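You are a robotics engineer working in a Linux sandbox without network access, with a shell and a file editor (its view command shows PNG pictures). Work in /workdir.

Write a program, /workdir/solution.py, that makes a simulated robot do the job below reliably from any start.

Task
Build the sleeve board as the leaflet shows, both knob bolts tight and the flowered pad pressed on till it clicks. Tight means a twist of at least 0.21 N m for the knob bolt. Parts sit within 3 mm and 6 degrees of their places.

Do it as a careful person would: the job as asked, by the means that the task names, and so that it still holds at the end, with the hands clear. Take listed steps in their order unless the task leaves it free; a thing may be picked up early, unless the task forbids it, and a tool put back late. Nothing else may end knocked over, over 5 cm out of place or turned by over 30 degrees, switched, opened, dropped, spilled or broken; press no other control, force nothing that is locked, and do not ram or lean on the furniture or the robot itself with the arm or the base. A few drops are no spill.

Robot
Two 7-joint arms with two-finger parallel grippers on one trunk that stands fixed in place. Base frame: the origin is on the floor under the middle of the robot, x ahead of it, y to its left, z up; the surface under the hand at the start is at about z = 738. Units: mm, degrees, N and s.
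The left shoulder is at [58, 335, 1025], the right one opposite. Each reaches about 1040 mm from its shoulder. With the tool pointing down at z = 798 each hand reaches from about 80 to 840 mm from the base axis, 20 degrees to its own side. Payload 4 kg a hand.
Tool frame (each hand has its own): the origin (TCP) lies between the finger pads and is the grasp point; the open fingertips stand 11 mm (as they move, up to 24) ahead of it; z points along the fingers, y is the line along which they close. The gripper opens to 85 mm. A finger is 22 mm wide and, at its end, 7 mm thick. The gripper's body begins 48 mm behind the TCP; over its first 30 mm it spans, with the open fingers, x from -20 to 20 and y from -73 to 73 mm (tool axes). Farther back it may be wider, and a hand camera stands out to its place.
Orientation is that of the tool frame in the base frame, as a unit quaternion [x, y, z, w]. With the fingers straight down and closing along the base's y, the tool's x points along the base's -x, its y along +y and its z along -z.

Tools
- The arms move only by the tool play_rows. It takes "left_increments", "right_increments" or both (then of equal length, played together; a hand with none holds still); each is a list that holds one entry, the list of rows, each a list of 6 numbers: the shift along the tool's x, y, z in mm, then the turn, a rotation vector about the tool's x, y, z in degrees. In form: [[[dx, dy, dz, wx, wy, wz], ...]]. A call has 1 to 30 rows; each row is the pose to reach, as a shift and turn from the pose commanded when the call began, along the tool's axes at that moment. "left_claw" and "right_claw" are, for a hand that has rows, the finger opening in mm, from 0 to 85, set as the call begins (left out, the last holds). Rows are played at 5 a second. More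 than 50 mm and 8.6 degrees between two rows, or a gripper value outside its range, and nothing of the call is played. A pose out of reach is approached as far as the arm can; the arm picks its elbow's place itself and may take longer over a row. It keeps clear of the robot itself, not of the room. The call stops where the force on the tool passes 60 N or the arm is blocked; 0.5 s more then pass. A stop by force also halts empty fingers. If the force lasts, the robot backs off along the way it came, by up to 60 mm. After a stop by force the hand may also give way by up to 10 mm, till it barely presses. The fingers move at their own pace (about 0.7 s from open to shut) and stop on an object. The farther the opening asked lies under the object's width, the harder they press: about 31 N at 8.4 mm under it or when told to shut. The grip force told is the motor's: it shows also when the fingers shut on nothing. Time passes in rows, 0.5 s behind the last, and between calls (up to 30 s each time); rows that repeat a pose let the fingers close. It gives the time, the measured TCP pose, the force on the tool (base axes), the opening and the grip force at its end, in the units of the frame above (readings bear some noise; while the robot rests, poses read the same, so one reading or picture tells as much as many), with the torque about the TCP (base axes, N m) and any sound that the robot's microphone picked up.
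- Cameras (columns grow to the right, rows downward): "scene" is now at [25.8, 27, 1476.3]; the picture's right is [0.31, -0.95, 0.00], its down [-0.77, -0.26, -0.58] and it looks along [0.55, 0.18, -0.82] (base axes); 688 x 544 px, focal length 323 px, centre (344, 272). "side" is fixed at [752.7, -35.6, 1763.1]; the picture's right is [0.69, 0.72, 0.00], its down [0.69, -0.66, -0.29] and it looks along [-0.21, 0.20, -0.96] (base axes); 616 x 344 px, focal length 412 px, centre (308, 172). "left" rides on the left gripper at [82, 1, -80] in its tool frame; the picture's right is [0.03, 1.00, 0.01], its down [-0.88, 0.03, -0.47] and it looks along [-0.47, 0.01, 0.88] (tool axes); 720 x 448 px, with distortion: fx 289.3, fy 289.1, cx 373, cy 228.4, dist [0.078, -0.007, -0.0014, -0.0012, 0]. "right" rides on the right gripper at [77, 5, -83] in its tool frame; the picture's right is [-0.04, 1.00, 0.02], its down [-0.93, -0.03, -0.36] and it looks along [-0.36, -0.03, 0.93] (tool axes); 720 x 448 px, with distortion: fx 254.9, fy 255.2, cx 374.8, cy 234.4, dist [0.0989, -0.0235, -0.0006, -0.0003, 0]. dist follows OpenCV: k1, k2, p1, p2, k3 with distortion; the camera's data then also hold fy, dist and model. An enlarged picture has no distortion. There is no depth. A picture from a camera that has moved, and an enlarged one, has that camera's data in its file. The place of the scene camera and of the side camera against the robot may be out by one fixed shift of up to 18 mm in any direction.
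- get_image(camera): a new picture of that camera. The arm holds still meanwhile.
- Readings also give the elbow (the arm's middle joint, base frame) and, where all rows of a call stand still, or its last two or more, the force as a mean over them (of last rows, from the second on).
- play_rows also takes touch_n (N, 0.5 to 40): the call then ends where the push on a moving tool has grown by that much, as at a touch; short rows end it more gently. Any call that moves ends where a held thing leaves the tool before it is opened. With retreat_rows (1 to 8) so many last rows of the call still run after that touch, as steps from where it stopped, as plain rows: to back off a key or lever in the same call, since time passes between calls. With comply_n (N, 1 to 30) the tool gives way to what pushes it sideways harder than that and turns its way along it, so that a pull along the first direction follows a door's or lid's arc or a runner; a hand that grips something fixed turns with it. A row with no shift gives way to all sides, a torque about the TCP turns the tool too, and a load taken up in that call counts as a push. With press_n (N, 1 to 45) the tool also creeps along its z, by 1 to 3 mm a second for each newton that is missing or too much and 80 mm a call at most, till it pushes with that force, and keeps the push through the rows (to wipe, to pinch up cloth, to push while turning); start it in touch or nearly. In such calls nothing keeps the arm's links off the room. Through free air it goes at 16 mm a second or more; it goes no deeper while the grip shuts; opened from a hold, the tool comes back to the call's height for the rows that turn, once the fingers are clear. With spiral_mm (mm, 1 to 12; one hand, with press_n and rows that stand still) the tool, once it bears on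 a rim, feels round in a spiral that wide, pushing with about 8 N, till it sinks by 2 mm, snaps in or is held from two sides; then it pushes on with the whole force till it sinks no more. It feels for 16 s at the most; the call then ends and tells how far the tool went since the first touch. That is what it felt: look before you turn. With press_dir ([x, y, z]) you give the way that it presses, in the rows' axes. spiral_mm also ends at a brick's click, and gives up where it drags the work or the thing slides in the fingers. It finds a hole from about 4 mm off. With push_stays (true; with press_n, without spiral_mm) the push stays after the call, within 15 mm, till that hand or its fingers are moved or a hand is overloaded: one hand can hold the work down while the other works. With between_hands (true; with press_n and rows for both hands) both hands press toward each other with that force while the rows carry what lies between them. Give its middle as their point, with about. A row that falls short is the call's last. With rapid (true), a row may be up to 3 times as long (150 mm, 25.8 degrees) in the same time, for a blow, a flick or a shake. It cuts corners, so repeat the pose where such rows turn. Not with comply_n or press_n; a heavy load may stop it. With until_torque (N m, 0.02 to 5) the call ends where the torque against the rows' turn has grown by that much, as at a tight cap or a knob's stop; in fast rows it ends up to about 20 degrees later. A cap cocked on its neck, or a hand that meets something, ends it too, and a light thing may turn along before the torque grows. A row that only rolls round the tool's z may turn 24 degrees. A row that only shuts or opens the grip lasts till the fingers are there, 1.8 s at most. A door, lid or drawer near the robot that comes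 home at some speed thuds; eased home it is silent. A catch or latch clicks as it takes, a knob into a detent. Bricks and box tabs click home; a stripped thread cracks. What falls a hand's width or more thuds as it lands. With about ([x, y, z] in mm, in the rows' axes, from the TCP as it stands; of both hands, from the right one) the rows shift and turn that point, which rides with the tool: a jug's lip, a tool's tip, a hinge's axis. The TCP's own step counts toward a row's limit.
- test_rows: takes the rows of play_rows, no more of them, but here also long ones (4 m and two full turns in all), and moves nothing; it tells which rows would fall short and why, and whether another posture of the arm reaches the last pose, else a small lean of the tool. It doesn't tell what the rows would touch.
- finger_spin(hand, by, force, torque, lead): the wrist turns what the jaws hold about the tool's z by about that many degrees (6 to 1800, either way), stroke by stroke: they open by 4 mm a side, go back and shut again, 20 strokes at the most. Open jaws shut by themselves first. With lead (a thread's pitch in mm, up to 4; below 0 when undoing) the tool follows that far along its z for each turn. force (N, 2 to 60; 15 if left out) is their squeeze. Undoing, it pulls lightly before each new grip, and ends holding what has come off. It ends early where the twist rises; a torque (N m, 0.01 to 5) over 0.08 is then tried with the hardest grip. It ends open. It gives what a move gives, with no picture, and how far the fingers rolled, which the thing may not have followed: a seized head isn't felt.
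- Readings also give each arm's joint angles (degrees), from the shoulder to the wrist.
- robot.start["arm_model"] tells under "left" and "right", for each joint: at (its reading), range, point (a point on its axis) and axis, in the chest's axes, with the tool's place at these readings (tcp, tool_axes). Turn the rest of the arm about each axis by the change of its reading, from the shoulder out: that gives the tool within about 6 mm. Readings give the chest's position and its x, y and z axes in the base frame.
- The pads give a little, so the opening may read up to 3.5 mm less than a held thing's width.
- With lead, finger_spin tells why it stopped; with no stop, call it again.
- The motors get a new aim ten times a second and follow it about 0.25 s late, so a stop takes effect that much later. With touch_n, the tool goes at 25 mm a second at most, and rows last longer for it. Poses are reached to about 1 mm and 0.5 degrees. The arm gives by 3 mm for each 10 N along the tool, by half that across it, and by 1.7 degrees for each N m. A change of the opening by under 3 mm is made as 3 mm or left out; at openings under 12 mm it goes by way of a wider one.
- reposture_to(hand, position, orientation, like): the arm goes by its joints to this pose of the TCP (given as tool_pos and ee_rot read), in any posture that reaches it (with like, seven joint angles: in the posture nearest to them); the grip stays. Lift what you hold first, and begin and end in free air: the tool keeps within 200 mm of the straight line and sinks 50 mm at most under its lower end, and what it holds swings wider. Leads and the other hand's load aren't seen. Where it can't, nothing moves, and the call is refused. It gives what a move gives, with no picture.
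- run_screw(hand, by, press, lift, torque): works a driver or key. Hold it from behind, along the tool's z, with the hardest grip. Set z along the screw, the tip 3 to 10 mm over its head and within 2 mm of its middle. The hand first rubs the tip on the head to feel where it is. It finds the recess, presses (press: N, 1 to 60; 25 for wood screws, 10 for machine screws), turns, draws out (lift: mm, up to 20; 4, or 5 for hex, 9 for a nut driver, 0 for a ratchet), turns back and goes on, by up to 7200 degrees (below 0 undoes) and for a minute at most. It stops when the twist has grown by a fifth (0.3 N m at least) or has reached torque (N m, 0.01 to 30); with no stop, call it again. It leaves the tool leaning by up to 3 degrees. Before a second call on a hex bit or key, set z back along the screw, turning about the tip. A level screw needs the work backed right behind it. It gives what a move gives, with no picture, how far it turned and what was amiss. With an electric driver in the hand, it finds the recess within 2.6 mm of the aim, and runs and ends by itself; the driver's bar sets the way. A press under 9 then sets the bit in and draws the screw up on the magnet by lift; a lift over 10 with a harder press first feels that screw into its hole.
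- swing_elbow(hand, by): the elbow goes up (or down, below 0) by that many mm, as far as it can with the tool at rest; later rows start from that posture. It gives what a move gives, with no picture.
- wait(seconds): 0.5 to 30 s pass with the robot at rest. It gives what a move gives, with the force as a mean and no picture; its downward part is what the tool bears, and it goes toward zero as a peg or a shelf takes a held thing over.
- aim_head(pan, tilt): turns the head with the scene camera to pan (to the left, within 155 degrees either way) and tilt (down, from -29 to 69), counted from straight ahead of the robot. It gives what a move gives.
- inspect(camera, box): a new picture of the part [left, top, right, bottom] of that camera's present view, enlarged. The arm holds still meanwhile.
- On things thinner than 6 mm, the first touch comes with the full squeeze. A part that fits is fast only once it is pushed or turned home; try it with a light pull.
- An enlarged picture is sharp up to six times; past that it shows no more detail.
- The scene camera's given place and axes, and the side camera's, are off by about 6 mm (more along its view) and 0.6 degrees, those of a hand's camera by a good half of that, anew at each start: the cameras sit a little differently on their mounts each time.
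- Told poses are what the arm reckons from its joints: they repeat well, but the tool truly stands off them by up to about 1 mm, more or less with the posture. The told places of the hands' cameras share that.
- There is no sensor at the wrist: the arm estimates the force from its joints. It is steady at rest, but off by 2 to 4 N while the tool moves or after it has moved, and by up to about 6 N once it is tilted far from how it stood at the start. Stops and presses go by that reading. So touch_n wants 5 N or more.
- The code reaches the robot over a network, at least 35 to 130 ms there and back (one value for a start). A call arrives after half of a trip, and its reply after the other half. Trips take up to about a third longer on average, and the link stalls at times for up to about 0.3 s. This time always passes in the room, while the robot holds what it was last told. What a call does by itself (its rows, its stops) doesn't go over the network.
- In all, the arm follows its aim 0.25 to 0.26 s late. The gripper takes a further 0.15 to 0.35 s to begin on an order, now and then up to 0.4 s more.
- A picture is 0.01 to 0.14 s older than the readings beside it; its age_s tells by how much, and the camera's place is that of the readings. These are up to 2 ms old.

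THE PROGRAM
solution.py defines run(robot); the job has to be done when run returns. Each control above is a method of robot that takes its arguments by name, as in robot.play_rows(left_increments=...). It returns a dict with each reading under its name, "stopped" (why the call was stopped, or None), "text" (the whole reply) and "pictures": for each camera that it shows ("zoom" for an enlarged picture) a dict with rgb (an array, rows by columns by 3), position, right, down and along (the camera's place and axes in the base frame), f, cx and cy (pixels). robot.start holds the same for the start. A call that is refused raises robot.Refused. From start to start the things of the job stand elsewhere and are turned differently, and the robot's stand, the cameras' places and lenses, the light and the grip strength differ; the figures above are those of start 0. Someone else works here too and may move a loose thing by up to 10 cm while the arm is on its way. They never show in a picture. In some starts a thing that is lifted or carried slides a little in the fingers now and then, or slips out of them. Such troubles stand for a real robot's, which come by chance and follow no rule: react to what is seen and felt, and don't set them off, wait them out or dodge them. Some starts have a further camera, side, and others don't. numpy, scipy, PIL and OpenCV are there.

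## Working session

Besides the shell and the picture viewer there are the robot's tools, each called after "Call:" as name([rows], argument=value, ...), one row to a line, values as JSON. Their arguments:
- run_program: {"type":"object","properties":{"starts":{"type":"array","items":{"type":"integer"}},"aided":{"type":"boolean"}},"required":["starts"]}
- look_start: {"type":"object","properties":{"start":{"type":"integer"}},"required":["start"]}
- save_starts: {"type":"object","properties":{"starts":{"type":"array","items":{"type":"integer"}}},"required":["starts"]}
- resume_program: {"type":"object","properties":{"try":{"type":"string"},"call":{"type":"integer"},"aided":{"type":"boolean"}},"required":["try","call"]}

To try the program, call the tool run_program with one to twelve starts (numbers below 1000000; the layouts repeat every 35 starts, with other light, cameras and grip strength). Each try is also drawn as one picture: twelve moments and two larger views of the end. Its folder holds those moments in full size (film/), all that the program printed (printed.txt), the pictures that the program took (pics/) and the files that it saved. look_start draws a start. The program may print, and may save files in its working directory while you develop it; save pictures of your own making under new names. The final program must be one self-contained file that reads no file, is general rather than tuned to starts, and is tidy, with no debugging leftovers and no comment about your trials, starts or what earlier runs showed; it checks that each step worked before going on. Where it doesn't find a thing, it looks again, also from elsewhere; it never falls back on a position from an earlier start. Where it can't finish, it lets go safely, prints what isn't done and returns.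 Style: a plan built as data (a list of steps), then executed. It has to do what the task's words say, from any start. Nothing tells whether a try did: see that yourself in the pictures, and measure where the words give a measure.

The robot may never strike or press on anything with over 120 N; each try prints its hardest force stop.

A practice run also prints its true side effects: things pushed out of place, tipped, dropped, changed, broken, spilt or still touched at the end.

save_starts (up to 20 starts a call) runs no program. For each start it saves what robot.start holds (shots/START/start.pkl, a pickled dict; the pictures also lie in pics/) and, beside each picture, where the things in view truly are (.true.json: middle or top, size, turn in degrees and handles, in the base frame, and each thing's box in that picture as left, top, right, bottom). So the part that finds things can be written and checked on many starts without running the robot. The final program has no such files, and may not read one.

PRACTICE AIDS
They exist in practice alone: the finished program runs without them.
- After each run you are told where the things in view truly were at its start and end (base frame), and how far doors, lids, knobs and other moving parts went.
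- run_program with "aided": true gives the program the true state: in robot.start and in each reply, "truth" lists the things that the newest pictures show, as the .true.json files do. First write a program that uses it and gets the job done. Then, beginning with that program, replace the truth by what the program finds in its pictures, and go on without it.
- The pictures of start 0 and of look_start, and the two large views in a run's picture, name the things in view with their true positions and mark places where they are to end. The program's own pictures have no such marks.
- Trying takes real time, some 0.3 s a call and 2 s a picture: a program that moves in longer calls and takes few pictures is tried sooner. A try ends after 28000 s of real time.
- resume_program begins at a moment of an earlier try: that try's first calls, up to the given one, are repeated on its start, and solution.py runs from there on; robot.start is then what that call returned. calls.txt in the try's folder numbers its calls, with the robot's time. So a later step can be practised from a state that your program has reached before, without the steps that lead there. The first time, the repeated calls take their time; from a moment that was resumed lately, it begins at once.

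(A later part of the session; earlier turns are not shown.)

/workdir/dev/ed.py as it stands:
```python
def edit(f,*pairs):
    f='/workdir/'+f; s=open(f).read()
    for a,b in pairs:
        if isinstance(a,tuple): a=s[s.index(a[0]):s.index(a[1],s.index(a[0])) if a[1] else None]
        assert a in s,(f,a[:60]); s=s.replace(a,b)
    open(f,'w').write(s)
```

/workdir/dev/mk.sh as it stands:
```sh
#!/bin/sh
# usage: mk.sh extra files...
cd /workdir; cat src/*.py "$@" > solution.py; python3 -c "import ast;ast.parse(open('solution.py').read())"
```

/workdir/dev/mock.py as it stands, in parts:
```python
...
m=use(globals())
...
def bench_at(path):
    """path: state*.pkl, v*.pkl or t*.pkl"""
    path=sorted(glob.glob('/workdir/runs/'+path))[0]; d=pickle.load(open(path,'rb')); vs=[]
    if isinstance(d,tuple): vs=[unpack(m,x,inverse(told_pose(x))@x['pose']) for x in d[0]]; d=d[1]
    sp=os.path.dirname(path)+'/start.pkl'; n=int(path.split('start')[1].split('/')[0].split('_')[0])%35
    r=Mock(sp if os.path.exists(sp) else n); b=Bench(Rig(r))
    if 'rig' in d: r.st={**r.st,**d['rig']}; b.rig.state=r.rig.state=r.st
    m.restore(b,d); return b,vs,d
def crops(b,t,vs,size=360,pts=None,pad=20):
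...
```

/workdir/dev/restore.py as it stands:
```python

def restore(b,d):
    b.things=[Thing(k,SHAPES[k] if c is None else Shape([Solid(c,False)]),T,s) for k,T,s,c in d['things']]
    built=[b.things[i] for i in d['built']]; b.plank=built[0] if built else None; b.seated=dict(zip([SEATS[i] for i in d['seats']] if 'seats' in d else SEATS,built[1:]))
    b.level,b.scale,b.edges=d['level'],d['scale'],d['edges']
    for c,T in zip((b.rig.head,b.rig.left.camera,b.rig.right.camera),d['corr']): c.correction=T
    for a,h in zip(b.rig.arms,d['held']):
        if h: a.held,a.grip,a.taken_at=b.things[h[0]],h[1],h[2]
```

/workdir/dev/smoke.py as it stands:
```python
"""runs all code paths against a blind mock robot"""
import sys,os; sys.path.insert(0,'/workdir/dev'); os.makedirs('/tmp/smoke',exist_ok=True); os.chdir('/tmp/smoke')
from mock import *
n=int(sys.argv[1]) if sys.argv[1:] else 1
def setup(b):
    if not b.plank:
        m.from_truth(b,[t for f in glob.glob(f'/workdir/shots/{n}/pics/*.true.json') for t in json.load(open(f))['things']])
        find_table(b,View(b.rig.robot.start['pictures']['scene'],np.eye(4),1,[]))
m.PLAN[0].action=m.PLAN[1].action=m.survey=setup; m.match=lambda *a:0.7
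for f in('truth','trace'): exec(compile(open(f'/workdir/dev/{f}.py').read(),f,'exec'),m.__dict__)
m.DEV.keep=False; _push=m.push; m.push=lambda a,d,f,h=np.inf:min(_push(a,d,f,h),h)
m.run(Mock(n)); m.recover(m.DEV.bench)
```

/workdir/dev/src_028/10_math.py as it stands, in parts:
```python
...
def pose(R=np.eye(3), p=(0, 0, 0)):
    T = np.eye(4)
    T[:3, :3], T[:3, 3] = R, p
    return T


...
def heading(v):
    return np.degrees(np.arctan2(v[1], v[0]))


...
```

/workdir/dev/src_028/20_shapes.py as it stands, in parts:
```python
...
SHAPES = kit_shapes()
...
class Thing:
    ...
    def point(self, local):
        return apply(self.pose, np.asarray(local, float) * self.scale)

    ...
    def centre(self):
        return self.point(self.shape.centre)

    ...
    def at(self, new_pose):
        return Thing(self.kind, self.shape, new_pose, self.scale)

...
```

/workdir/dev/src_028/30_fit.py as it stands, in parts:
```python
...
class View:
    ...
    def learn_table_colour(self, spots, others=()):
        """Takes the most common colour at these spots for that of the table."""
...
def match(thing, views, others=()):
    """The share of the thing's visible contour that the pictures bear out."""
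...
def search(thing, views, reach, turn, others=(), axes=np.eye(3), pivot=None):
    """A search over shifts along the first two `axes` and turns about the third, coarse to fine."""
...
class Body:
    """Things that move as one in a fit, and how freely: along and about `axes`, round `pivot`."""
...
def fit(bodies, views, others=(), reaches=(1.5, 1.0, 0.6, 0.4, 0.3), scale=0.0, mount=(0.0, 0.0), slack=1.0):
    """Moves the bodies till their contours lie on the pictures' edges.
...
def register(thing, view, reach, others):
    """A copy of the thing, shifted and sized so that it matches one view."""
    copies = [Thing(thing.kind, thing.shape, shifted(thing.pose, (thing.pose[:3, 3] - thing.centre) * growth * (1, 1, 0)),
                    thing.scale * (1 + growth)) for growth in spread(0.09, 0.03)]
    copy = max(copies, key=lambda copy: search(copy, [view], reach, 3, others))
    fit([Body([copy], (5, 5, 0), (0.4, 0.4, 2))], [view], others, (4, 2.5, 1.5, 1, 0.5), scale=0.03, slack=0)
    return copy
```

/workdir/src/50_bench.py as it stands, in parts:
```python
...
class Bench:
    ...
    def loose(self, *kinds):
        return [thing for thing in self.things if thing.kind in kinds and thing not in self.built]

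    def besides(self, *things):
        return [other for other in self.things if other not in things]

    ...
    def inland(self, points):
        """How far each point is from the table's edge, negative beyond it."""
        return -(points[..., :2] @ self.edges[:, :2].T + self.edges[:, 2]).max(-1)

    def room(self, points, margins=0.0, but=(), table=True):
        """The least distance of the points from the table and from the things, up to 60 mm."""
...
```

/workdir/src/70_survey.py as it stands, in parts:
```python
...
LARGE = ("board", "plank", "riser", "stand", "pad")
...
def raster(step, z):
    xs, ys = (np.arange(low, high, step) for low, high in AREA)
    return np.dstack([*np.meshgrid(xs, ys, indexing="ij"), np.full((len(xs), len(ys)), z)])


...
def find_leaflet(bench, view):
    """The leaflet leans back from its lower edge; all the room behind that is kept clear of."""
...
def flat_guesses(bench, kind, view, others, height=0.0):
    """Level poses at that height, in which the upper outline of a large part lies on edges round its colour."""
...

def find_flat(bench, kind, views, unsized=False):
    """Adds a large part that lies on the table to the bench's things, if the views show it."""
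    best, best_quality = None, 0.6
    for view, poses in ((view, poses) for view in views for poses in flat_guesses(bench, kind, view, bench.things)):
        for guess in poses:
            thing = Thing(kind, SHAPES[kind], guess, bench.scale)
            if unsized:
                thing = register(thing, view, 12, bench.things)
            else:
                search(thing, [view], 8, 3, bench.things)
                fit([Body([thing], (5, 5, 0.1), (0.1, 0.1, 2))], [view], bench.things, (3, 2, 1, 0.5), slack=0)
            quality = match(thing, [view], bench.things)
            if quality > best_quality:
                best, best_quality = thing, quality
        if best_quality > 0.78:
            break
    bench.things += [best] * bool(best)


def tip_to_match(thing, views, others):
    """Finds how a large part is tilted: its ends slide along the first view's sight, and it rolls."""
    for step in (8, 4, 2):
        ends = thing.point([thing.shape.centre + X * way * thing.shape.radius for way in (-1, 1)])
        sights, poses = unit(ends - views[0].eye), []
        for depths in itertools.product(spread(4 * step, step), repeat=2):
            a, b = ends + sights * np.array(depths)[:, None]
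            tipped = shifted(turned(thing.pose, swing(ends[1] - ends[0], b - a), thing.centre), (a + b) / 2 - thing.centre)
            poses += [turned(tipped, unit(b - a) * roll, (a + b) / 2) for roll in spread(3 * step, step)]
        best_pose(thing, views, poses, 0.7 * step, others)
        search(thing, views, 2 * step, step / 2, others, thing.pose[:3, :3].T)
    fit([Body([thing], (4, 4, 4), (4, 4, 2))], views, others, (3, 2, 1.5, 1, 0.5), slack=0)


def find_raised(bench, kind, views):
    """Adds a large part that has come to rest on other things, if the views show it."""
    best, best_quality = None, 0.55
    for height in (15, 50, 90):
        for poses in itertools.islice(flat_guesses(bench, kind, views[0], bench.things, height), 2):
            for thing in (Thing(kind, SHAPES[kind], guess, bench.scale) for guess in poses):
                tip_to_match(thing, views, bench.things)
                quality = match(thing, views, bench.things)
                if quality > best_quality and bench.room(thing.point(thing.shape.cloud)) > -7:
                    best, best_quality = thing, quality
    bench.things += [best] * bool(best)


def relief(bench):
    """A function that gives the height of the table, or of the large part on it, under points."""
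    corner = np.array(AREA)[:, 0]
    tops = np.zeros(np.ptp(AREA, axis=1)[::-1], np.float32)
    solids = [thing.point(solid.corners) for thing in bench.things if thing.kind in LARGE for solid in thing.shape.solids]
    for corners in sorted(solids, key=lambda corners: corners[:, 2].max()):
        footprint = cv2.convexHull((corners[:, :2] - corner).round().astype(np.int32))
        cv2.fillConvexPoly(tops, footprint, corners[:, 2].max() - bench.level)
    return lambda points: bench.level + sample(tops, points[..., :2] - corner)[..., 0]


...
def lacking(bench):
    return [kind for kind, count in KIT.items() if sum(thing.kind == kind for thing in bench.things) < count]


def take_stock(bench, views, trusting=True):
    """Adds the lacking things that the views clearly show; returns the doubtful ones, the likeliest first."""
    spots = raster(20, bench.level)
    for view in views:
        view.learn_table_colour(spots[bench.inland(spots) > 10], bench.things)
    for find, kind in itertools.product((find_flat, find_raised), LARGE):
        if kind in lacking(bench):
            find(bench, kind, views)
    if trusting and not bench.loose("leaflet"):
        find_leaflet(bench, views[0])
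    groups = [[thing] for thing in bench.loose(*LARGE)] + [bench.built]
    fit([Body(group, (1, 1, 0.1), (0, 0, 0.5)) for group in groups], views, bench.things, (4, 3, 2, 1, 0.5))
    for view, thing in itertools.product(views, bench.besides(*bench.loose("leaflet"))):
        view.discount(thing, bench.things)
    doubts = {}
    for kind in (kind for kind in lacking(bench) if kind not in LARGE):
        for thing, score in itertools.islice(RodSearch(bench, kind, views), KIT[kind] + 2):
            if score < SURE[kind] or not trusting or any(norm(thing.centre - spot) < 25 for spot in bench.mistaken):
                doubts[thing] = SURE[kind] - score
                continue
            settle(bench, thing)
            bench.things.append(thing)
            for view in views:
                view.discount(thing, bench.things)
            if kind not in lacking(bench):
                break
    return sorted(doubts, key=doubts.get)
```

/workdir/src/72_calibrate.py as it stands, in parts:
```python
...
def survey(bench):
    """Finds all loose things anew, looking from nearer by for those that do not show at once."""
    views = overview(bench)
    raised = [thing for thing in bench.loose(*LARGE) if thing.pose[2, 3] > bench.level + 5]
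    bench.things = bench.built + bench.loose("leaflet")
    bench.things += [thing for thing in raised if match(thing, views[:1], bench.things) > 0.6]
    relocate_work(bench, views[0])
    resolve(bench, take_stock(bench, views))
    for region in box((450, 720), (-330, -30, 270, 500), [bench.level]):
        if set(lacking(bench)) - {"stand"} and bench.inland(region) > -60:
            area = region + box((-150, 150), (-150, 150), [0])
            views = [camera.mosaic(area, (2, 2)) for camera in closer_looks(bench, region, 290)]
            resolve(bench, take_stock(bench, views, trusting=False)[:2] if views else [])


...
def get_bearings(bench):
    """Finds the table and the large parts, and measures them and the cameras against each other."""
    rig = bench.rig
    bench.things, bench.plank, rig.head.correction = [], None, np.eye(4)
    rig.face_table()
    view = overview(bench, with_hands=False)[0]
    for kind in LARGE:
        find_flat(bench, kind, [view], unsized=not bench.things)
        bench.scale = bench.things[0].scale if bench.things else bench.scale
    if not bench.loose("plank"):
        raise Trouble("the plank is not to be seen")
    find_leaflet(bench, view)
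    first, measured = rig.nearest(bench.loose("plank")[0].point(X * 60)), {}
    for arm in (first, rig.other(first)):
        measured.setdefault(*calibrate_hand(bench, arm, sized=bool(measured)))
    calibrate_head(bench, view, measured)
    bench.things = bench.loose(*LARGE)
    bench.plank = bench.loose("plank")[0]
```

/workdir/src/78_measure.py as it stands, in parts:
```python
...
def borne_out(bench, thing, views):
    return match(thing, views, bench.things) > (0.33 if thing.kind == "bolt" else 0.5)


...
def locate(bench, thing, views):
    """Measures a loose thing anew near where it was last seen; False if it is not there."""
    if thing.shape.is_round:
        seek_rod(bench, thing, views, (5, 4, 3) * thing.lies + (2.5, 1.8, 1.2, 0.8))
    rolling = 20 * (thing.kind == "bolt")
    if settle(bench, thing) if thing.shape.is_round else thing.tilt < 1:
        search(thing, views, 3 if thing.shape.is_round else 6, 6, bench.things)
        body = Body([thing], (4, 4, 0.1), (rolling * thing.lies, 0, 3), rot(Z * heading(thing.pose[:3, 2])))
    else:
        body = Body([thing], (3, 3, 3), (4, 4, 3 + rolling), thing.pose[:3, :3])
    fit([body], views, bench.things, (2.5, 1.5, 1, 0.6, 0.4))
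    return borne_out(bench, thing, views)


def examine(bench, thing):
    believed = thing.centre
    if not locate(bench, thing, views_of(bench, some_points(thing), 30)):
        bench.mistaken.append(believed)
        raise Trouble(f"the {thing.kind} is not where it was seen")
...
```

```bash
cd /workdir && cat > /tmp/q.py <<'E'
from mock import *
import time
for path in sorted(glob.glob('/workdir/runs/02[5689]*/stock*.pkl')):
    rel=path.split('runs/')[1]
    b,vs,d=bench_at(rel)
    spots = raster(20, b.level)
    try:
        for view in vs: view.learn_table_colour(spots[b.inland(spots) > 10], b.things)
    except Trouble: continue
    out=[]
    for k in LARGE:
        if k in lacking(b):
            find_flat(b,k,vs)
            if b.loose(k):
                t=b.loose(k)[0]; out.append('%s %s all %.2f'%(k,[round(match(t,[v],b.things),2) for v in vs],match(t,vs,b.things)))
            else: out.append(k+' none')
    print(rel,' | '.join(out),flush=True)
E
timeout 550 dev/py /tmp/q.py
```

```text
025_start105/stock0076.pkl board [0.96, 0.06, 0.54] all 0.52 | riser [0.99, 0.16, 0.08] all 0.47 | stand [0.88, 0.33, 0.16] all 0.47 | pad [0.84, 0.76, 0.46] all 0.69
025_start106/stock0074.pkl board [1.0, 0.5, 0.92] all 0.80 | riser [0.89, 0.38, 0.8] all 0.69 | stand [0.9, 0.2, 0.48] all 0.54 | pad [0.89, 0.38, 0.44] all 0.64
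025_start106/stock0799.pkl stand [0.9, 0.11, 0.55] all 0.54 | pad [0.86, 0.13, 0.45] all 0.63
025_start107/stock0073.pkl board [1.0, 0.07, 0.34] all 0.47 | riser [0.99, 0.12, 0.89] all 0.59 | stand [0.9, 0.42, 0.37] all 0.57 | pad [0.87, 0.63, 0.84] all 0.78
025_start107/stock0770.pkl stand [0.9, 0.46, 0.18] all 0.53
025_start114/stock0077.pkl board [1.0, 0.83, 1.0] all 0.94 | riser [0.97, 0.79, 0.91] all 0.88 | stand [0.92, 0.55, 0.65] all 0.72 | pad [0.87, 0.46, 0.83] all 0.71
025_start114/stock0533.pkl stand [0.93, 0.36, 0.68] all 0.71 | pad [0.86, 0.53, 0.76] all 0.71
026_start108/stock0076.pkl board [1.0, 0.48, 0.14] all 0.54 | riser [1.0, 0.56, 0.25] all 0.64 | stand [0.87, 0.78, 0.08] all 0.55 | pad [0.84, 0.7, 0.11] all 0.55
026_start108/stock0089.pkl 
026_start108/stock0101.pkl 
026_start108/stock0680.pkl stand [0.88, 0.91, 0.12] all 0.59 | pad [0.83, 0.71, 0.09] all 0.54
026_start108/stock0693.pkl 
026_start109/stock0076.pkl board [1.0, 0.46, 0.83] all 0.76 | riser [0.93, 0.22, 0.66] all 0.56 | stand [0.86, 0.16, 0.32] all 0.46 | pad [0.46, 0.1, 0.94] all 0.50
026_start109/stock0089.pkl 
026_start109/stock0673.pkl stand [0.93, 0.21, 0.34] all 0.53 | pad [0.47, 0.49, 0.96] all 0.64
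026_start109/stock0754.pkl stand [0.91, 0.29, 0.32] all 0.53 | pad [0.46, 0.49, 0.93] all 0.62
026_start109/stock0782.pkl stand [0.93, 0.26, 0.37] all 0.55 | pad [0.5, 0.79, 0.17] all 0.49
026_start109/stock0802.pkl stand [0.9, 0.26, 0.42] all 0.55 | pad [0.44, 0.44, 0.91] all 0.60
026_start109/stock0830.pkl stand [0.91, 0.27, 0.35] all 0.54 | pad [0.44, 0.49, 0.9] all 0.61
026_start109/stock0858.pkl stand [0.91, 0.22, 0.34] all 0.52 | pad [0.46, 0.47, 0.91] all 0.61
026_start109/stock0886.pkl stand [0.92, 0.22, 0.37] all 0.54 | pad [0.49, 0.51, 0.91] all 0.64
026_start112/stock0077.pkl board [1.0, 0.8, 0.7] all 0.83 | riser [1.0, 0.96, 0.5] all 0.90 | stand [0.88, 0.82, 0.3] all 0.66 | pad [0.99, 0.54, 0.26] all 0.60
026_start119/stock0079.pkl board [1.0, 0.06, 0.1] all 0.39 | riser [1.0, 0.14, 0.79] all 0.61 | stand [0.9, 0.04, 0.35] all 0.46 | pad [0.93, 0.16, 0.3] all 0.46
026_start119/stock0092.pkl 
026_start119/stock0562.pkl stand [0.9, 0.03, 0.34] all 0.48 | pad [0.93, 0.24, 0.31] all 0.50
026_start119/stock0575.pkl 
026_start119/stock0608.pkl stand [0.9, 0.05, 0.38] all 0.50 | pad [0.93, 0.43, 0.29] all 0.55
026_start119/stock0621.pkl 
026_start119/stock0968.pkl stand [0.89, 0.03, 0.35] all 0.49 | pad [0.94, 0.5, 0.33] all 0.59
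026_start119/stock1000.pkl stand [0.91, 0.03, 0.35] all 0.50 | pad [0.93, 0.36, 0.29] all 0.52
026_start119/stock1031.pkl stand [0.9, 0.06, 0.37] all 0.51 | pad [0.93, 0.34, 0.29] all 0.52
026_start119/stock1063.pkl stand [0.92, 0.03, 0.38] all 0.51 | pad [0.93, 0.19, 0.29] all 0.47
026_start119/stock1094.pkl stand [0.92, 0.03, 0.35] all 0.50 | pad [0.94, 0.23, 0.29] all 0.49
026_start119/stock1126.pkl stand [0.91, 0.05, 0.35] all 0.50 | pad [0.93, 0.43, 0.27] all 0.54
026_start122/stock0076.pkl board [1.0, 0.54, 0.15] all 0.57 | riser [1.0, 0.35, 0.29] all 0.63 | stand [0.9, 0.36, 0.11] all 0.46 | pad [0.84, 0.7, 0.33] all 0.62
026_start122/stock0089.pkl 
026_start122/stock0383.pkl board [0.98, 0.59, 0.15] all 0.59 | stand [0.9, 0.3, 0.11] all 0.44 | pad [0.91, 0.7, 0.37] all 0.66
026_start122/stock0396.pkl 
026_start122/stock0429.pkl board [0.98, 0.55, 0.13] all 0.57 | stand [0.91, 0.37, 0.12] all 0.47 | pad [0.91, 0.69, 0.34] all 0.65
026_start122/stock0442.pkl 
026_start122/stock0474.pkl board [0.98, 0.59, 0.17] all 0.60 | stand [0.91, 0.31, 0.1] all 0.45 | pad [0.9, 0.7, 0.37] all 0.66
026_start122/stock0487.pkl 
026_start122/stock0520.pkl board [0.98, 0.59, 0.16] all 0.59 | stand [0.9, 0.3, 0.12] all 0.45 | pad [0.9, 0.73, 0.36] all 0.66
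026_start122/stock0533.pkl 
026_start122/stock0566.pkl board [0.98, 0.56, 0.15] all 0.58 | stand [0.9, 0.31, 0.16] all 0.46 | pad [0.91, 0.71, 0.39] all 0.67
026_start122/stock0579.pkl 
026_start122/stock0612.pkl board [0.98, 0.57, 0.15] all 0.58 | stand [0.9, 0.31, 0.11] all 0.45 | pad [0.89, 0.7, 0.34] all 0.64
026_start122/stock0625.pkl 
026_start125/stock0076.pkl board [0.99, 0.42, 0.51] all 0.65 | riser [1.0, 0.37, 0.68] all 0.88 | stand [0.89, 0.33, 0.32] all 0.53 | pad [0.8, 0.61, 0.43] all 0.61
026_start125/stock0338.pkl board [0.99, 0.59, 0.38] all 0.67 | stand [0.92, 0.55, 0.26] all 0.58 | pad [0.8, 0.6, 0.47] all 0.62
026_start125/stock0373.pkl board [0.99, 0.64, 0.55] all 0.74 | stand [0.89, 0.55, 0.33] all 0.60 | pad [0.8, 0.59, 0.49] all 0.62
028_start110/stock0076.pkl board [1.0, 0.12, 0.84] all 0.65 | riser [0.96, 0.14, 0.87] all 0.65 | stand [0.86, 0.09, 0.58] all 0.53 | pad [0.86, 0.41, 0.46] all 0.58
028_start131/stock0077.pkl board [1.0, 0.53, 0.96] all 0.83 | riser [0.97, 0.61, 0.84] all 0.79 | stand [0.91, 0.5, 0.87] all 0.79 | pad [0.6, 0.66, 0.86] all 0.70
028_start134/stock0075.pkl board [1.0, 0.75, 0.94] all 0.89 | riser [1.0, 0.49, 0.55] all 0.70 | stand [0.91, 0.83, 0.81] all 0.85 | pad [0.91, 0.84, 0.76] all 0.84
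028_start136/stock0077.pkl board [1.0, 0.17, 0.94] all 0.70 | riser [1.0, 0.06, 0.79] all 0.53 | stand [0.93, 0.47, 0.59] all 0.68 | pad [0.99, 0.26, 0.76] all 0.67
028_start154/stock0077.pkl board [1.0, 0.91, 0.99] all 0.96 | riser [1.0, 0.71, 0.92] all 0.87 | stand [0.9, 0.68, 0.84] all 0.83 | pad [0.93, 0.8, 0.89] all 0.87
028_start157/stock0076.pkl board [1.0, 0.11, 0.11] all 0.41 | riser [0.99, 0.17, 0.27] all 0.50 | stand [0.89, 0.14, 0.29] all 0.45 | pad [0.83, 0.44, 0.19] all 0.49
028_start157/stock0097.pkl 
028_start157/stock0113.pkl 
028_start157/stock0130.pkl 
028_start157/stock0145.pkl 
029_start136/stock0036.pkl board none | stand [0.91, 0.46, 0.61] all 0.68 | pad [0.99, 0.23, 0.77] all 0.66
```

```bash
cd /workdir && cat > /tmp/e.py <<'E'
from ed import edit
edit('src/70_survey.py',
(('def find_flat(bench','def tip_to_match'),'''def lying_flat(bench, kind, views, unsized=False):
    """Yields, place by place, how a large part may lie on the table and how well a view bears that out."""
    def fitted(thing, view):
        if unsized:
            return register(thing, view, 12, bench.things)
        search(thing, [view], 8, 3, bench.things)
        fit([Body([thing], (5, 5, 0.1), (0.1, 0.1, 2))], [view], bench.things, (3, 2, 1, 0.5), slack=0)
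        return thing

    for view in views:
        for guesses in flat_guesses(bench, kind, view, bench.things):
            things = [fitted(Thing(kind, SHAPES[kind], guess, bench.scale), view) for guess in guesses]
            yield {thing: match(thing, [view], bench.things) for thing in things}


'''),
(('def find_raised(bench','def relief'),'''def align_views(bench, views):
    """Makes the views agree with each other on the large parts that are known."""
    groups = [[thing] for thing in bench.loose(*LARGE)] + [bench.built]
    fit([Body(group, (1, 1, 0.1), (0, 0, 0.5)) for group in groups], views, bench.things, (4, 3, 2, 1, 0.5))


def lying_raised(bench, kind, views):
    """The same for a large part that has come to rest on other things."""
    align_views(bench, views)
    for height in (15, 50, 90):
        for guesses in itertools.islice(flat_guesses(bench, kind, views[0], bench.things, height), 2):
            things = [Thing(kind, SHAPES[kind], guess, bench.scale) for guess in guesses]
            for thing in things:
                tip_to_match(thing, views, bench.things)
            yield {thing: match(thing, views, bench.things) * (bench.room(thing.point(thing.shape.cloud)) > -7)
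                   for thing in things}


def add_likeliest(bench, *searches):
    """Adds the large part that the searches offer to the bench's things, if it is borne out."""
    offers = {}
    for more in itertools.chain(*searches):
        offers.update(more)
        if max(offers.values()) > 0.78:
            break
    bench.things += [thing for thing in sorted(offers, key=offers.get)[-1:] if offers[thing] > 0.58]


'''),
(('    for find, kind in itertools.product((find_flat','    if trusting and not'),'''    for kind in (kind for kind in lacking(bench) if kind in LARGE):
        add_likeliest(bench, lying_flat(bench, kind, views), lying_raised(bench, kind, views))
'''),
('''        find_leaflet(bench, views[0])
    groups = [[thing] for thing in bench.loose(*LARGE)] + [bench.built]
    fit([Body(group, (1, 1, 0.1), (0, 0, 0.5)) for group in groups], views, bench.things, (4, 3, 2, 1, 0.5))
''','''        find_leaflet(bench, views[0])
    align_views(bench, views)
'''))
edit('src/72_calibrate.py',
('''    raised = [thing for thing in bench.loose(*LARGE) if thing.pose[2, 3] > bench.level + 5]
''',''),
('''    bench.things += [thing for thing in raised if match(thing, views[:1], bench.things) > 0.6]
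''',''),
('find_flat(bench, kind, [view], unsized=not bench.things)','add_likeliest(bench, lying_flat(bench, kind, [view], unsized=not bench.things))'))
E
dev/py /tmp/e.py; cat dev/ed.py; grep -n "find_flat\|find_raised" src/*.py dev/*.py; sed -n '/def lying_flat/,/def relief/p' src/70_survey.py | head -80
```

```text
def edit(f,*pairs):
    f='/workdir/'+f; s=open(f).read()
    for a,b in pairs:
        if isinstance(a,tuple): a=s[s.index(a[0]):s.index(a[1],s.index(a[0])) if a[1] else None]
        assert a in s,(f,a[:60]); s=s.replace(a,b)
    open(f,'w').write(s)
dev/raised.py:13:    if k in lacking(b): find_flat(b,k,vs)
dev/raised.py:15:find_raised(b,kind,vs); print(time.time()-t0)
def lying_flat(bench, kind, views, unsized=False):
    """Yields, place by place, how a large part may lie on the table and how well a view bears that out."""
    def fitted(thing, view):
        if unsized:
            return register(thing, view, 12, bench.things)
        search(thing, [view], 8, 3, bench.things)
        fit([Body([thing], (5, 5, 0.1), (0.1, 0.1, 2))], [view], bench.things, (3, 2, 1, 0.5), slack=0)
        return thing

    for view in views:
        for guesses in flat_guesses(bench, kind, view, bench.things):
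            things = [fitted(Thing(kind, SHAPES[kind], guess, bench.scale), view) for guess in guesses]
            yield {thing: match(thing, [view], bench.things) for thing in things}


def tip_to_match(thing, views, others):
    """Finds how a large part is tilted: its ends slide along the first view's sight, and it rolls."""
    for step in (8, 4, 2):
        ends = thing.point([thing.shape.centre + X * way * thing.shape.radius for way in (-1, 1)])
        sights, poses = unit(ends - views[0].eye), []
        for depths in itertools.product(spread(4 * step, step), repeat=2):
            a, b = ends + sights * np.array(depths)[:, None]
            tipped = shifted(turned(thing.pose, swing(ends[1] - ends[0], b - a), thing.centre), (a + b) / 2 - thing.centre)
            poses += [turned(tipped, unit(b - a) * roll, (a + b) / 2) for roll in spread(3 * step, step)]
        best_pose(thing, views, poses, 0.7 * step, others)
        search(thing, views, 2 * step, step / 2, others, thing.pose[:3, :3].T)
    fit([Body([thing], (4, 4, 4), (4, 4, 2))], views, others, (3, 2, 1.5, 1, 0.5), slack=0)


def align_views(bench, views):
    """Makes the views agree with each other on the large parts that are known."""
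    groups = [[thing] for thing in bench.loose(*LARGE)] + [bench.built]
    fit([Body(group, (1, 1, 0.1), (0, 0, 0.5)) for group in groups], views, bench.things, (4, 3, 2, 1, 0.5))


def lying_raised(bench, kind, views):
    """The same for a large part that has come to rest on other things."""
    align_views(bench, views)
    for height in (15, 50, 90):
        for guesses in itertools.islice(flat_guesses(bench, kind, views[0], bench.things, height), 2):
            things = [Thing(kind, SHAPES[kind], guess, bench.scale) for guess in guesses]
            for thing in things:
                tip_to_match(thing, views, bench.things)
            yield {thing: match(thing, views, bench.things) * (bench.room(thing.point(thing.shape.cloud)) > -7)
                   for thing in things}


def add_likeliest(bench, *searches):
    """Adds the large part that the searches offer to the bench's things, if it is borne out."""
    offers = {}
    for more in itertools.chain(*searches):
        offers.update(more)
        if max(offers.values()) > 0.78:
            break
    bench.things += [thing for thing in sorted(offers, key=offers.get)[-1:] if offers[thing] > 0.58]


def relief(bench):
```

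```bash
cd /workdir && cat dev/trace.py; cat src/60_grasp.py
```

```text
# ---- dev tracing
import pickle,time,sys,traceback
np.set_printoptions(precision=2,suppress=True,linewidth=250)
class DEV: n=0; rig=None; truth={}; log=None; bench=None; pics=0; keep=True
_LOG=open('log.txt','w')
def P(*a): print('[%d]'%DEV.n,*a,flush=True,file=_LOG)
def show(t): return '%s%s y%.1f t%.1f'%(t.kind,t.centre.round(1),heading(t.pose[:3,2 if t.lies else 0]),t.tilt)
def pack(v): return dict(rgb=cv2.imencode('.png',v.rgb)[1],f=v.f,cx=v.middle[0]+.5,cy=v.middle[1]+.5,position=v.told[:3,3],right=v.told[:3,0],down=v.told[:3,1],along=v.told[:3,2],pose=v.pose,slack=v.slack,hands=[(h.pose,[s.corners for s in h.shape.solids]) for h in v.hands])
def state(b,**k): return dict(**k,rig={k:v for k,v in b.rig.state.items() if k!='pictures'},seats=[SEATS.index(s) for s in b.seated],things=[(t.kind,t.pose,t.scale,t.shape.solids[0].corners if t.kind=='leaflet' else None) for t in b.things],built=[b.things.index(t) for t in b.built],level=b.level,scale=b.scale,edges=b.edges,corr=[c.correction for c in (b.rig.head,b.rig.left.camera,b.rig.right.camera)],held=[(b.things.index(a.held),a.grip,a.taken_at,a.opening) if a.held else None for a in b.rig.arms])
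def true_of(t):
    c=[x for x in DEV.truth if KINDS.get(x['name'])==t.kind]
    if not c: return ''
    x=min(c,key=lambda x:norm(x['centre']-t.centre)); return ' true%s y%d t%d'%([int(a) for a in x['centre']],x['yaw'],x['tilt'])
def wrapf(name,owner=None):
    def deco(w):
        if owner is None and name not in globals(): return
        f=getattr(owner,name) if owner else globals()[name]
        g=lambda *a,**k:w(f,*a,**k)
        if owner: setattr(owner,name,g)
        else: globals()[name]=g
    return deco
@wrapf('call',Rig)
def _(f,self,control,**k):
    DEV.n+=1; DEV.rig=self; r=f(self,control,**k)
    if 'truth' in r: DEV.truth=r['truth']
    if control=='inspect': DEV.pics+=1
    if control not in('inspect','get_image'):
        ex=[l for l in r['text'].split('\n') if l and not l.startswith(('left_','right_','chest','head pan','clock','left joints','right joints','stops so far')) and 'mean' not in l]
        if ex: P('  !',control,ex)
        if DEV.log is not None:
            a,p0=DEV.log[0]; DEV.log.append('%.1f,%.1f,%.1f:%.0f,%.0f,%.0f'%(*(a.tool[:3,3]-p0),*a.force))
    return r
@wrapf('__init__',Bench)
def _(f,self,rig): f(self,rig); DEV.bench=self; pickle.dump(dict(rig.robot.start),open('start.pkl','wb'))
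@wrapf('travel',Bench)
def _(f,b,arm,goal,*a):
    if not b.way_to(arm,goal,max(arm.opening,*a,0)): P('NOWAY',arm.name); pickle.dump(state(b,goal=goal,arm=arm.name),open('way%04d.pkl'%DEV.n,'wb'))
    return f(b,arm,goal,*a)
@wrapf('__init__',Trouble)
def _(f,self,*a): f(self,*a); P('TROUBLE',*a,'|',*[x.name for x in traceback.extract_stack()[4:-2] if x.name[0] not in '_<' and x.name not in('run','execute','g')],*[round(a.opening,1) for a in DEV.rig.arms]); pickle.dump(state(DEV.bench),open('t%04d.pkl'%DEV.n,'wb'))
@wrapf('push')
def _(f,arm,*a,**k):
    DEV.log=[(arm,arm.tool[:3,3])]; F=arm.force
    try: return f(arm,*a,**k)
    finally: P('  push',np.array(a),F,' '.join(DEV.log[1:])); DEV.log=None
@wrapf('take_stock')
def _(f,b,views,*a,**kw):
    pickle.dump(([pack(v) for v in views],state(b)),open('stock%04d.pkl'%DEV.n,'wb')); k=len(b.things)
    r=f(b,views,*a,**kw); P('stock',*map(show,b.things[k:]),'| lacking',lacking(b),len(r)); return r
@wrapf('__iter__',RodSearch)
def _(f,self):
    for t,s in f(self): P('   rod %.2f'%s,show(t)); yield t,s
@wrapf('views_of')
def _(f,b,*a):
    vs=f(b,*a)
    if DEV.keep: pickle.dump(([pack(v) for v in vs],state(b),DEV.truth),open('v%04d.pkl'%DEV.n,'wb'))
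    return vs
@wrapf('match')
def _(f,thing,views,others=()):
    r=f(thing,views,others); who=sys._getframe(2).f_code.co_name
    who=sys._getframe(3).f_code.co_name if who=='borne_out' else who*(who=='calibrate_hand')
    if who in('locate','measure_grip','measure_seated') and thing.kind!='plank' or who=='calibrate_hand' and len(views)>1:
        P(' ',who,show(thing),true_of(thing),'m%.2f'%r,*['%.2f'%f(thing,[v],others) for v in views],*(['s%.4f z%.1f'%(thing.scale,thing.pose[2,3])] if who[0]=='c' else []))
        ims=[]
        for v in views:
            im=v.rgb.copy()
            for t in {thing,*(DEV.bench.built if DEV.bench else [])}:
                for a,b in v.project(v.contour(t,others)[0]): im[int(round(b)),int(round(a))]=(0,255,0) if t is thing else (0,200,255)
            ims.append(np.pad(im[:544,:,::-1],((0,max(0,544-im.shape[0])),(0,0),(0,0))))
        if ims: cv2.imwrite('f%04d_%s.jpg'%(DEV.n,thing.kind),np.hstack(ims),[cv2.IMWRITE_JPEG_QUALITY,92])
    return r
@wrapf('measure_grip')
def _(f,bench,arm,*a):
    g=arm.grip.copy(); p=bench.plank.pose.copy()
    try: return f(bench,arm,*a)
    finally: P('   grip change',arm.grip[:3,3]-g[:3,3],rotvec(arm.grip@inverse(g)),'plank',bench.plank.pose[:3,3]-p[:3,3],'open',arm.opening)
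@wrapf('measure_seated')
def _(f,*a):
    r=f(*a); p=a[0].seated[a[1]]; P('   seated',r,apply(inverse(a[0].on_work(a[1].x,a[1].home)),p.pose[:3,3])); return r
@wrapf('press')
def _(f,*a):
    r=f(*a); P('   pressed %.1f'%r); return r
@wrapf('pick')
def _(f,bench,thing,*a,**k):
    t=f(bench,thing,*a,**k)
    if not t: P('nopick',thing.kind); return t
    P('picked',thing.kind,t.arm.name,'cost %.1f lean %.0f open %.1f of %.1f'%(t.cost,norm(yaw_and_lean(t.grasp.tool)[1]),t.arm.opening,t.grasp.width),'F',t.arm.read('gripper_force'),k or ''); return t
if 'PLAN' in globals():
    def traced(i,step,f):
        def g(b,*a):
            P('STEP',i,step.text,'cpu %.0f'%time.process_time()); pickle.dump(state(b),open('state%04d_%02d.pkl'%(DEV.n,i),'wb'))
            try: return f(b,*a)
            except Trouble: raise
            except Exception: P('CRASH',traceback.format_exc()); raise
        return g
    @wrapf('recover')
    def _(f,b):
        P('RECOVER')
        try: return f(b)
        except Trouble: raise
        except Exception: P('CRASH',traceback.format_exc()); raise
    @wrapf('run')
    def _(f,robot):
        try: f(robot)
        except Exception as e: print('CRASH',repr(e)); P('CRASH',traceback.format_exc())
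        P('END cpu %.0f pics %d'%(time.process_time(),DEV.pics))
    for i,step in enumerate(PLAN): step.action=traced(i,step,step.action)


# ---------------------------------------------------------------- choosing a hand and a grasp

@dataclass
class Grasp:
    tool: np.ndarray       # where the tool takes the thing
    grip: np.ndarray       # the thing's pose in the tool frame
    width: float
    cost: float


@dataclass
class Transfer:
    arm: Arm
    grasp: Grasp
    opening: float         # of the fingers as they come down
    goal: np.ndarray       # the thing's pose where it is let go
    cost: float


def pinch(point, yaw, pitch, roll, sink, width):
    """The tool pose whose pads close on `point` and reach `sink` below it."""
    cos, sin = np.cos(np.radians(pitch)), max(abs(np.sin(np.radians(pitch))), 1e-6)
    chord = min(22 / cos, sink / (sin * cos))
    ahead = 1 if pitch >= 0 else -1
    lowest = np.array([-ahead * (chord / 2 - sink * sin / cos), 0, sink])
    R = rot(Y * pitch)
    return pose(downward(yaw) @ rot(X * roll), point) @ pose(R, lowest - R @ (-11 * ahead, 0, fingertip(width)))


def grasps(thing, makeshift=False):
    """The ways to take a thing as it lies, each with a cost for how unsure it is.

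    Makeshift grasps are good enough to move the thing on the table, not to fit it.
    """
    def grasp(held, local, yaw, pitch, sink, width, cost, roll=0):
        """Yaw and pitch count in the thing's frame; for a lying rod, from its heading."""
        frame = held.pose
        if held.kind in ("dowel", "bolt") and held.lies:
            frame = flat(0, 0, 0, heading(-held.pose[:3, 2]))
        point = apply(inverse(frame), held.point(local))
        tool = frame @ pinch(point, yaw, pitch, roll, sink * thing.scale, width * thing.scale)
        return Grasp(tool, inverse(tool) @ held.pose, width * thing.scale, cost)

    all_round = range(0, 360, 15)
    if thing.kind == "washer":
        for yaw, pitch in itertools.product(all_round, spread(30, 7.5)):
            yield grasp(thing, (0, 0, 1.5), yaw, pitch, 4 + min(abs(pitch) / 7, 3), 24, abs(pitch) / 15)
        for yaw in all_round:
            yield grasp(thing, (0, 0, 1.5), yaw, 0, 2.2, 24, 1)
    elif thing.kind == "dowel" and not thing.lies:
        for yaw, pitch in itertools.product(all_round, spread(45, 15)):
            yield grasp(thing, (0, 0, 30), yaw, pitch, 12, 12, (pitch / 40) ** 2)
    elif thing.kind == "dowel":
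        upended = thing.at(thing.pose @ pose(rot(X * 180), Z * DOWEL_H * thing.scale))
        for held, pitch, z, sink in itertools.product((thing, upended), spread(60, 15), (28, 33), (4.7, 8)):
            cost = (pitch / 60) ** 2 + ((held.tilt - pitch) / 60) ** 2 + (z - 28) / 20 + (8 - sink) / 10
            yield grasp(held, (0, 0, z), 0, pitch, sink, 12, cost)
            yield grasp(held, (0, 0, z), 180, -pitch, sink, 12, cost + 0.5)
        for pitch, off, way in itertools.product(spread(45, 15), spread(8, 8), (1, -1) if makeshift else ()):
            beside = thing.local(thing.centre + off * unit(np.cross(Z, thing.pose[:3, 2])))
            cost = 1 + abs(off) / 8 + (pitch / 60) ** 2
            yield grasp(thing, beside, 90 * way, pitch, 4, DOWEL_H, cost, way * (thing.tilt - 90))
    elif thing.kind == "bolt" and not thing.lies:
        for yaw, pitch in itertools.product(all_round, (-45, -30)):
            yield grasp(thing, KNOB, yaw, pitch, 11, 29, 0)
    elif thing.kind == "bolt":
        for pitch, sink, off in itertools.product(range(-60 if makeshift else 0, 71, 10), (11, 7), (0, 5)):
            cost = (pitch / 80 if makeshift else (pitch - 45) / 25) ** 2 + (11 - sink) / 8 + off / 8
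            yield grasp(thing, KNOB - Z * off, 0, pitch, sink, 29, cost)
            yield grasp(thing, KNOB - Z * off, 180, -pitch, sink, 29, cost + (0.2 if makeshift else 3))
        crown = thing.local(thing.point(KNOB) + Z * 9)
        for pitch, way in itertools.product(spread(60, 15), (1, -1) if makeshift else ()):
            yield grasp(thing, crown, 90 * way, pitch, 3.5, KNOB_H, 0.8 + (pitch / 80) ** 2, way * (thing.tilt - 90))
            if -50 < pitch < 20:
                yield grasp(thing, (0, 0, 66), 90 - 90 * way, way * pitch, 4, 5.7, 1 + (pitch / 80) ** 2)
    else:
        middle, z, sink, width, taper = {"riser": (67, 48, 13, 43.6, 0), "board": (133, 10, 8, 60.7, 0.094),
                                         "pad": (200, 9, 7, 53.7, 0.095)}[thing.kind]
        offs = spread(30, 15) + [-90, -60, 60, 85, 105] * (makeshift and thing.kind == "pad")
        for yaw, pitch, off, roll in itertools.product((0, 180), spread(45, 15), offs, spread(8, 4)):
            cost = (pitch / 40) ** 2 + min((off / 25) ** 2, 1.2 + abs(off) / 80) + abs(roll) / 3
            yield grasp(thing, (middle + off, 0, z), yaw, pitch, sink - 0.55 * abs(roll), width - taper * off, cost, roll)
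        if makeshift and thing.kind == "board":
            for yaw, pitch in itertools.product(all_round, (15, 30, 45)):
                yield grasp(thing, (STUDS[0], 0, BOARD_H + 3), yaw, pitch, 2.2, 7.5, 3 + (pitch / 40) ** 2)


def spun(goal, thing_pose, tilt=0.0, turns=range(0, 360, 15)):
    """The thing on the goal's origin with its axis at this tilt, in these turns about the vertical."""
    axis = thing_pose[:3, 2]
    wanted = Z * np.cos(np.radians(tilt)) + towards(heading(axis)) * np.sin(np.radians(tilt))
    R = rot(swing(axis, wanted)) @ thing_pose[:3, :3]
    return [pose(rot(Z * yaw) @ R, goal[:3, 3]) for yaw in turns]


def laid_level(thing, ground):
    """The thing as it would rest on level ground of that height."""
    tilt = {"bolt": LYING_BOLT, "dowel": 90}.get(thing.kind, 0) * thing.lies
    level = thing.at(spun(thing.pose, thing.pose, tilt)[0])
    level.pose[:3, 3] += thing.centre - level.centre
    level.pose[2, 3] += ground - level.point(thing.shape.cloud)[:, 2].min()
    return level


def best_transfer(bench, thing, goals, makeshift=False):
    """The surest way for one hand to take the thing to one of goals(its pose), or None."""
    def crowding(room):
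        return np.inf if room < 0.8 else max(0.0, 1 - room / 5) ** 2

    def picking(arm, grasp):
        tool = shifted(grasp.tool, Z * 2.5 * (thing.kind == "washer"))
        shut = bench.hand_room(arm, tool, grasp.width, [thing])
        options = [(crowding(min(shut, bench.hand_room(arm, tool, grasp.width + gap, [thing]))) + extra,
                    grasp.width + gap) for gap, extra in ((18, 0), (12, 0.15), (7, 0.5)) if shut > 0]
        return min(options, default=(np.inf, 0))

    rooms = {}

    def placing(arm, tool, width):
        key = arm.name, round(width), (tool * (20, 20, 20, 0.5)).round().astype(int).tobytes()
        if key not in rooms:
            raised = shifted(tool, Z * 4)
            rooms[key] = min(bench.hand_room(arm, raised, width + gap, [thing]) for gap in (0, 14))
        return crowding(rooms[key])

    choices = list(grasps(thing, makeshift))
    tools = np.array([grasp.tool for grasp in choices])
    ranked = [(strain + grasp.cost + 0.1 * norm(grasp.tool[:3, 0] - arm.tool[:3, 0]), arm, grasp)
              for arm in bench.rig.arms for grasp, strain in zip(choices, arm.strain(tools))]
    best = Transfer(None, None, 0, None, np.inf)
    for cost, arm, grasp in sorted(ranked, key=lambda entry: entry[0]):
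        if cost >= best.cost:
            break
        ends = np.array(goals(grasp.tool @ grasp.grip))
        end_tools = ends @ inverse(grasp.grip)
        strains = np.maximum(arm.strain(end_tools), arm.strain(pose(p=Z * 30) @ end_tools))
        if cost + strains.min() >= best.cost:
            continue
        crowded, opening = picking(arm, grasp)
        for i in strains.argsort():
            total = cost + crowded + strains[i]
            if total < best.cost:
                total += placing(arm, end_tools[i], grasp.width)
                total += 0.05 * norm(end_tools[i, :3, 0] - grasp.tool[:3, 0])
            if total < best.cost:
                best = Transfer(arm, grasp, opening, ends[i], total)
    return best if best.arm else None


def stopover(bench, thing, goals, limit=np.inf):
    """Goals on the bare table from which the thing gets to its place at a cost under `limit`, or None."""
    def moved(poses, spots):
        return (np.array([pose(p=spot) for spot in spots])[:, None] @ poses).reshape(-1, 4, 4)

    spots = box(range(280, 800, 30), range(-450, 600, 30), [bench.level])
    spots = spots[[bench.inland(spot) > 45 and bench.room(spot[None] + Z * 17, but=[thing]) > 16 for spot in spots]]
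    level = laid_level(thing, 0.5)
    laid = np.array([flat(0, 0, 0, yaw) @ shifted(level.pose, -level.centre * (1, 1, 0)) for yaw in range(0, 360, 15)])
    poses = moved(laid, spots)
    costs = 0.5 * np.maximum(0, 1 - np.repeat(bench.inland(spots), len(laid)) / 100)
    onward, hither = [np.full(len(poses), np.inf)], [np.full(len(poses), np.inf)]
    for arm in bench.rig.arms:
        for grasp in grasps(thing.at(laid[0])):
            if grasp.cost < 1.5:
                end = arm.strain(np.array(goals(grasp.tool @ grasp.grip)) @ inverse(grasp.grip)).min()
                onward.append(grasp.cost + end + arm.strain(poses @ inverse(grasp.grip)))
        usable = [(grasp.cost + arm.strain(grasp.tool[None])[0], grasp) for grasp in grasps(thing, True)]
        for cost, grasp in sorted(usable, key=lambda entry: entry[0])[:40]:
            hither.append(cost + arm.strain(poses @ inverse(thing.pose) @ grasp.tool))
    costs += np.min(onward, axis=0) + np.min(hither, axis=0) + norm(poses[:, :3, 3] - thing.pose[:3, 3]) / 2000
    start, best, trials = thing.pose, (np.inf, None), 0
    for i in costs.argsort()[:np.isfinite(costs).sum()]:
        points = thing.at(poses[i]).point(thing.shape.cloud[::5])
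        if costs[i] + 0.8 > best[0] or trials > 40:
            break
        if bench.inland(points).min() < 15 or bench.room(points, but=[thing], table=False) < 18:
            continue

        def there(thing_pose, i=i):
            if level.lies:
                return spun(poses[i], thing_pose, level.tilt, [heading(poses[i, :3, 2]) - heading(thing_pose[:3, 2])])
            return spun(poses[i], thing_pose) if thing.shape.is_round else [poses[i]]

        trials += 1
        first = best_transfer(bench, thing, there, True)
        thing.pose = poses[i]
        second = first and best_transfer(bench, thing, goals)
        thing.pose = start
        if second and second.cost < limit and first.cost + second.cost < best[0]:
            best = first.cost + second.cost, there
    return best[1]
```

```bash
cd /workdir && cat > /tmp/e.py <<'E'
from ed import edit
edit('src/78_measure.py',
('''    fit([body], views, bench.things, (2.5, 1.5, 1, 0.6, 0.4))
    return borne_out(bench, thing, views)
''','''    fit([body], views, bench.things, (2.5, 1.5, 1, 0.6, 0.4))
    if not thing.shape.is_round and not borne_out(bench, thing, views):
        tipped = thing.at(thing.pose)
        tip_to_match(tipped, views, bench.besides(thing))
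        if match(tipped, views, bench.besides(thing)) > 0.65:
            thing.pose = tipped.pose
    return borne_out(bench, thing, views)
'''))
E
dev/py /tmp/e.py
cat > dev/raised.py <<'E'
from mock import *
import time
b,vs,d=bench_at(sys.argv[1]); kind=sys.argv[2]
f=m.match
def g(t,v,o=()):
    r=f(t,v,o)
    if t.kind==kind: print(t.centre.round(),round(heading(t.pose[:3,0])),round(t.tilt),'%.2f'%r,[round(f(t,[x],o),2) for x in vs])
    return r
m.match=g
t0=time.time(); take_stock(b,vs); print(time.time()-t0, lacking(b))
t=b.loose(kind)[0]
cv2.imwrite('/tmp/o.png',crops(b,t,vs,450))
E
dev/py dev/raised.py '029_start136/stock*' board; python3 dev/smoke.py 1 | tail -3; grep -c CRASH /tmp/smoke/log.txt
```

```text
[508. 114. 748.] 63 0 0.60 [0.6, 0.17, 0.18]
[510. 117. 748.] -112 0 0.41 [0.41, 0.14, 0.11]
[299.  77. 748.] -87 0 0.23 [0.23, 0.08, 0.29]
[301.  83. 748.] 97 0 0.15 [0.15, 0.07, 0.17]
[524. 149. 748.] 63 0 0.38 [0.38, 0.15, 0.12]
[524. 147. 748.] -112 0 0.34 [0.34, 0.14, 0.15]
[529. 115. 748.] 63 0 0.42 [0.14, 0.42, 0.14]
[524. 104. 748.] -112 0 0.36 [0.11, 0.36, 0.22]
[538. 134. 748.] 62 0 0.28 [0.12, 0.28, 0.22]
[541. 141. 748.] -112 0 0.25 [0.08, 0.25, 0.19]
[292. 184. 748.] -86 0 0.14 [0.18, 0.14, 0.13]
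[292. 162. 748.] 88 0 0.20 [0.06, 0.2, 0.14]
[507. 145. 748.] 62 0 0.50 [0.25, 0.1, 0.5]
[511. 145. 748.] -111 0 0.37 [0.15, 0.1, 0.37]
[523. 172. 748.] 63 0 0.47 [0.19, 0.05, 0.47]
[526. 173. 748.] -117 0 0.18 [0.11, 0.09, 0.18]
[290. 167. 748.] -86 0 0.33 [0.23, 0.11, 0.33]
[292. 162. 748.] 96 0 0.20 [0.14, 0.11, 0.2]
[490.  97. 766.] 63 0 0.94 [1.0, 0.96, 0.87]
[489.  96. 767.] -112 4 0.42 [0.47, 0.44, 0.35]
15.225419044494629 []
The sleeve board is built.
0
```

```bash
cd /workdir && dev/mk.sh dev/truth.py dev/trace.py && df -h /workdir | tail -1 && du -sh runs && python3 -c "
print([175+k for k in (0,9,6,8,10,11,12,13,15,16,18,19,21,22,23,24,25,27,28,30,32,33,34)])"
```

```text
/dev/vda        252G  6.8G   75G   9% /
5.0G	runs
[175, 184, 181, 183, 185, 186, 187, 188, 190, 191, 193, 194, 196, 197, 198, 199, 200, 202, 203, 205, 207, 208, 209]
```

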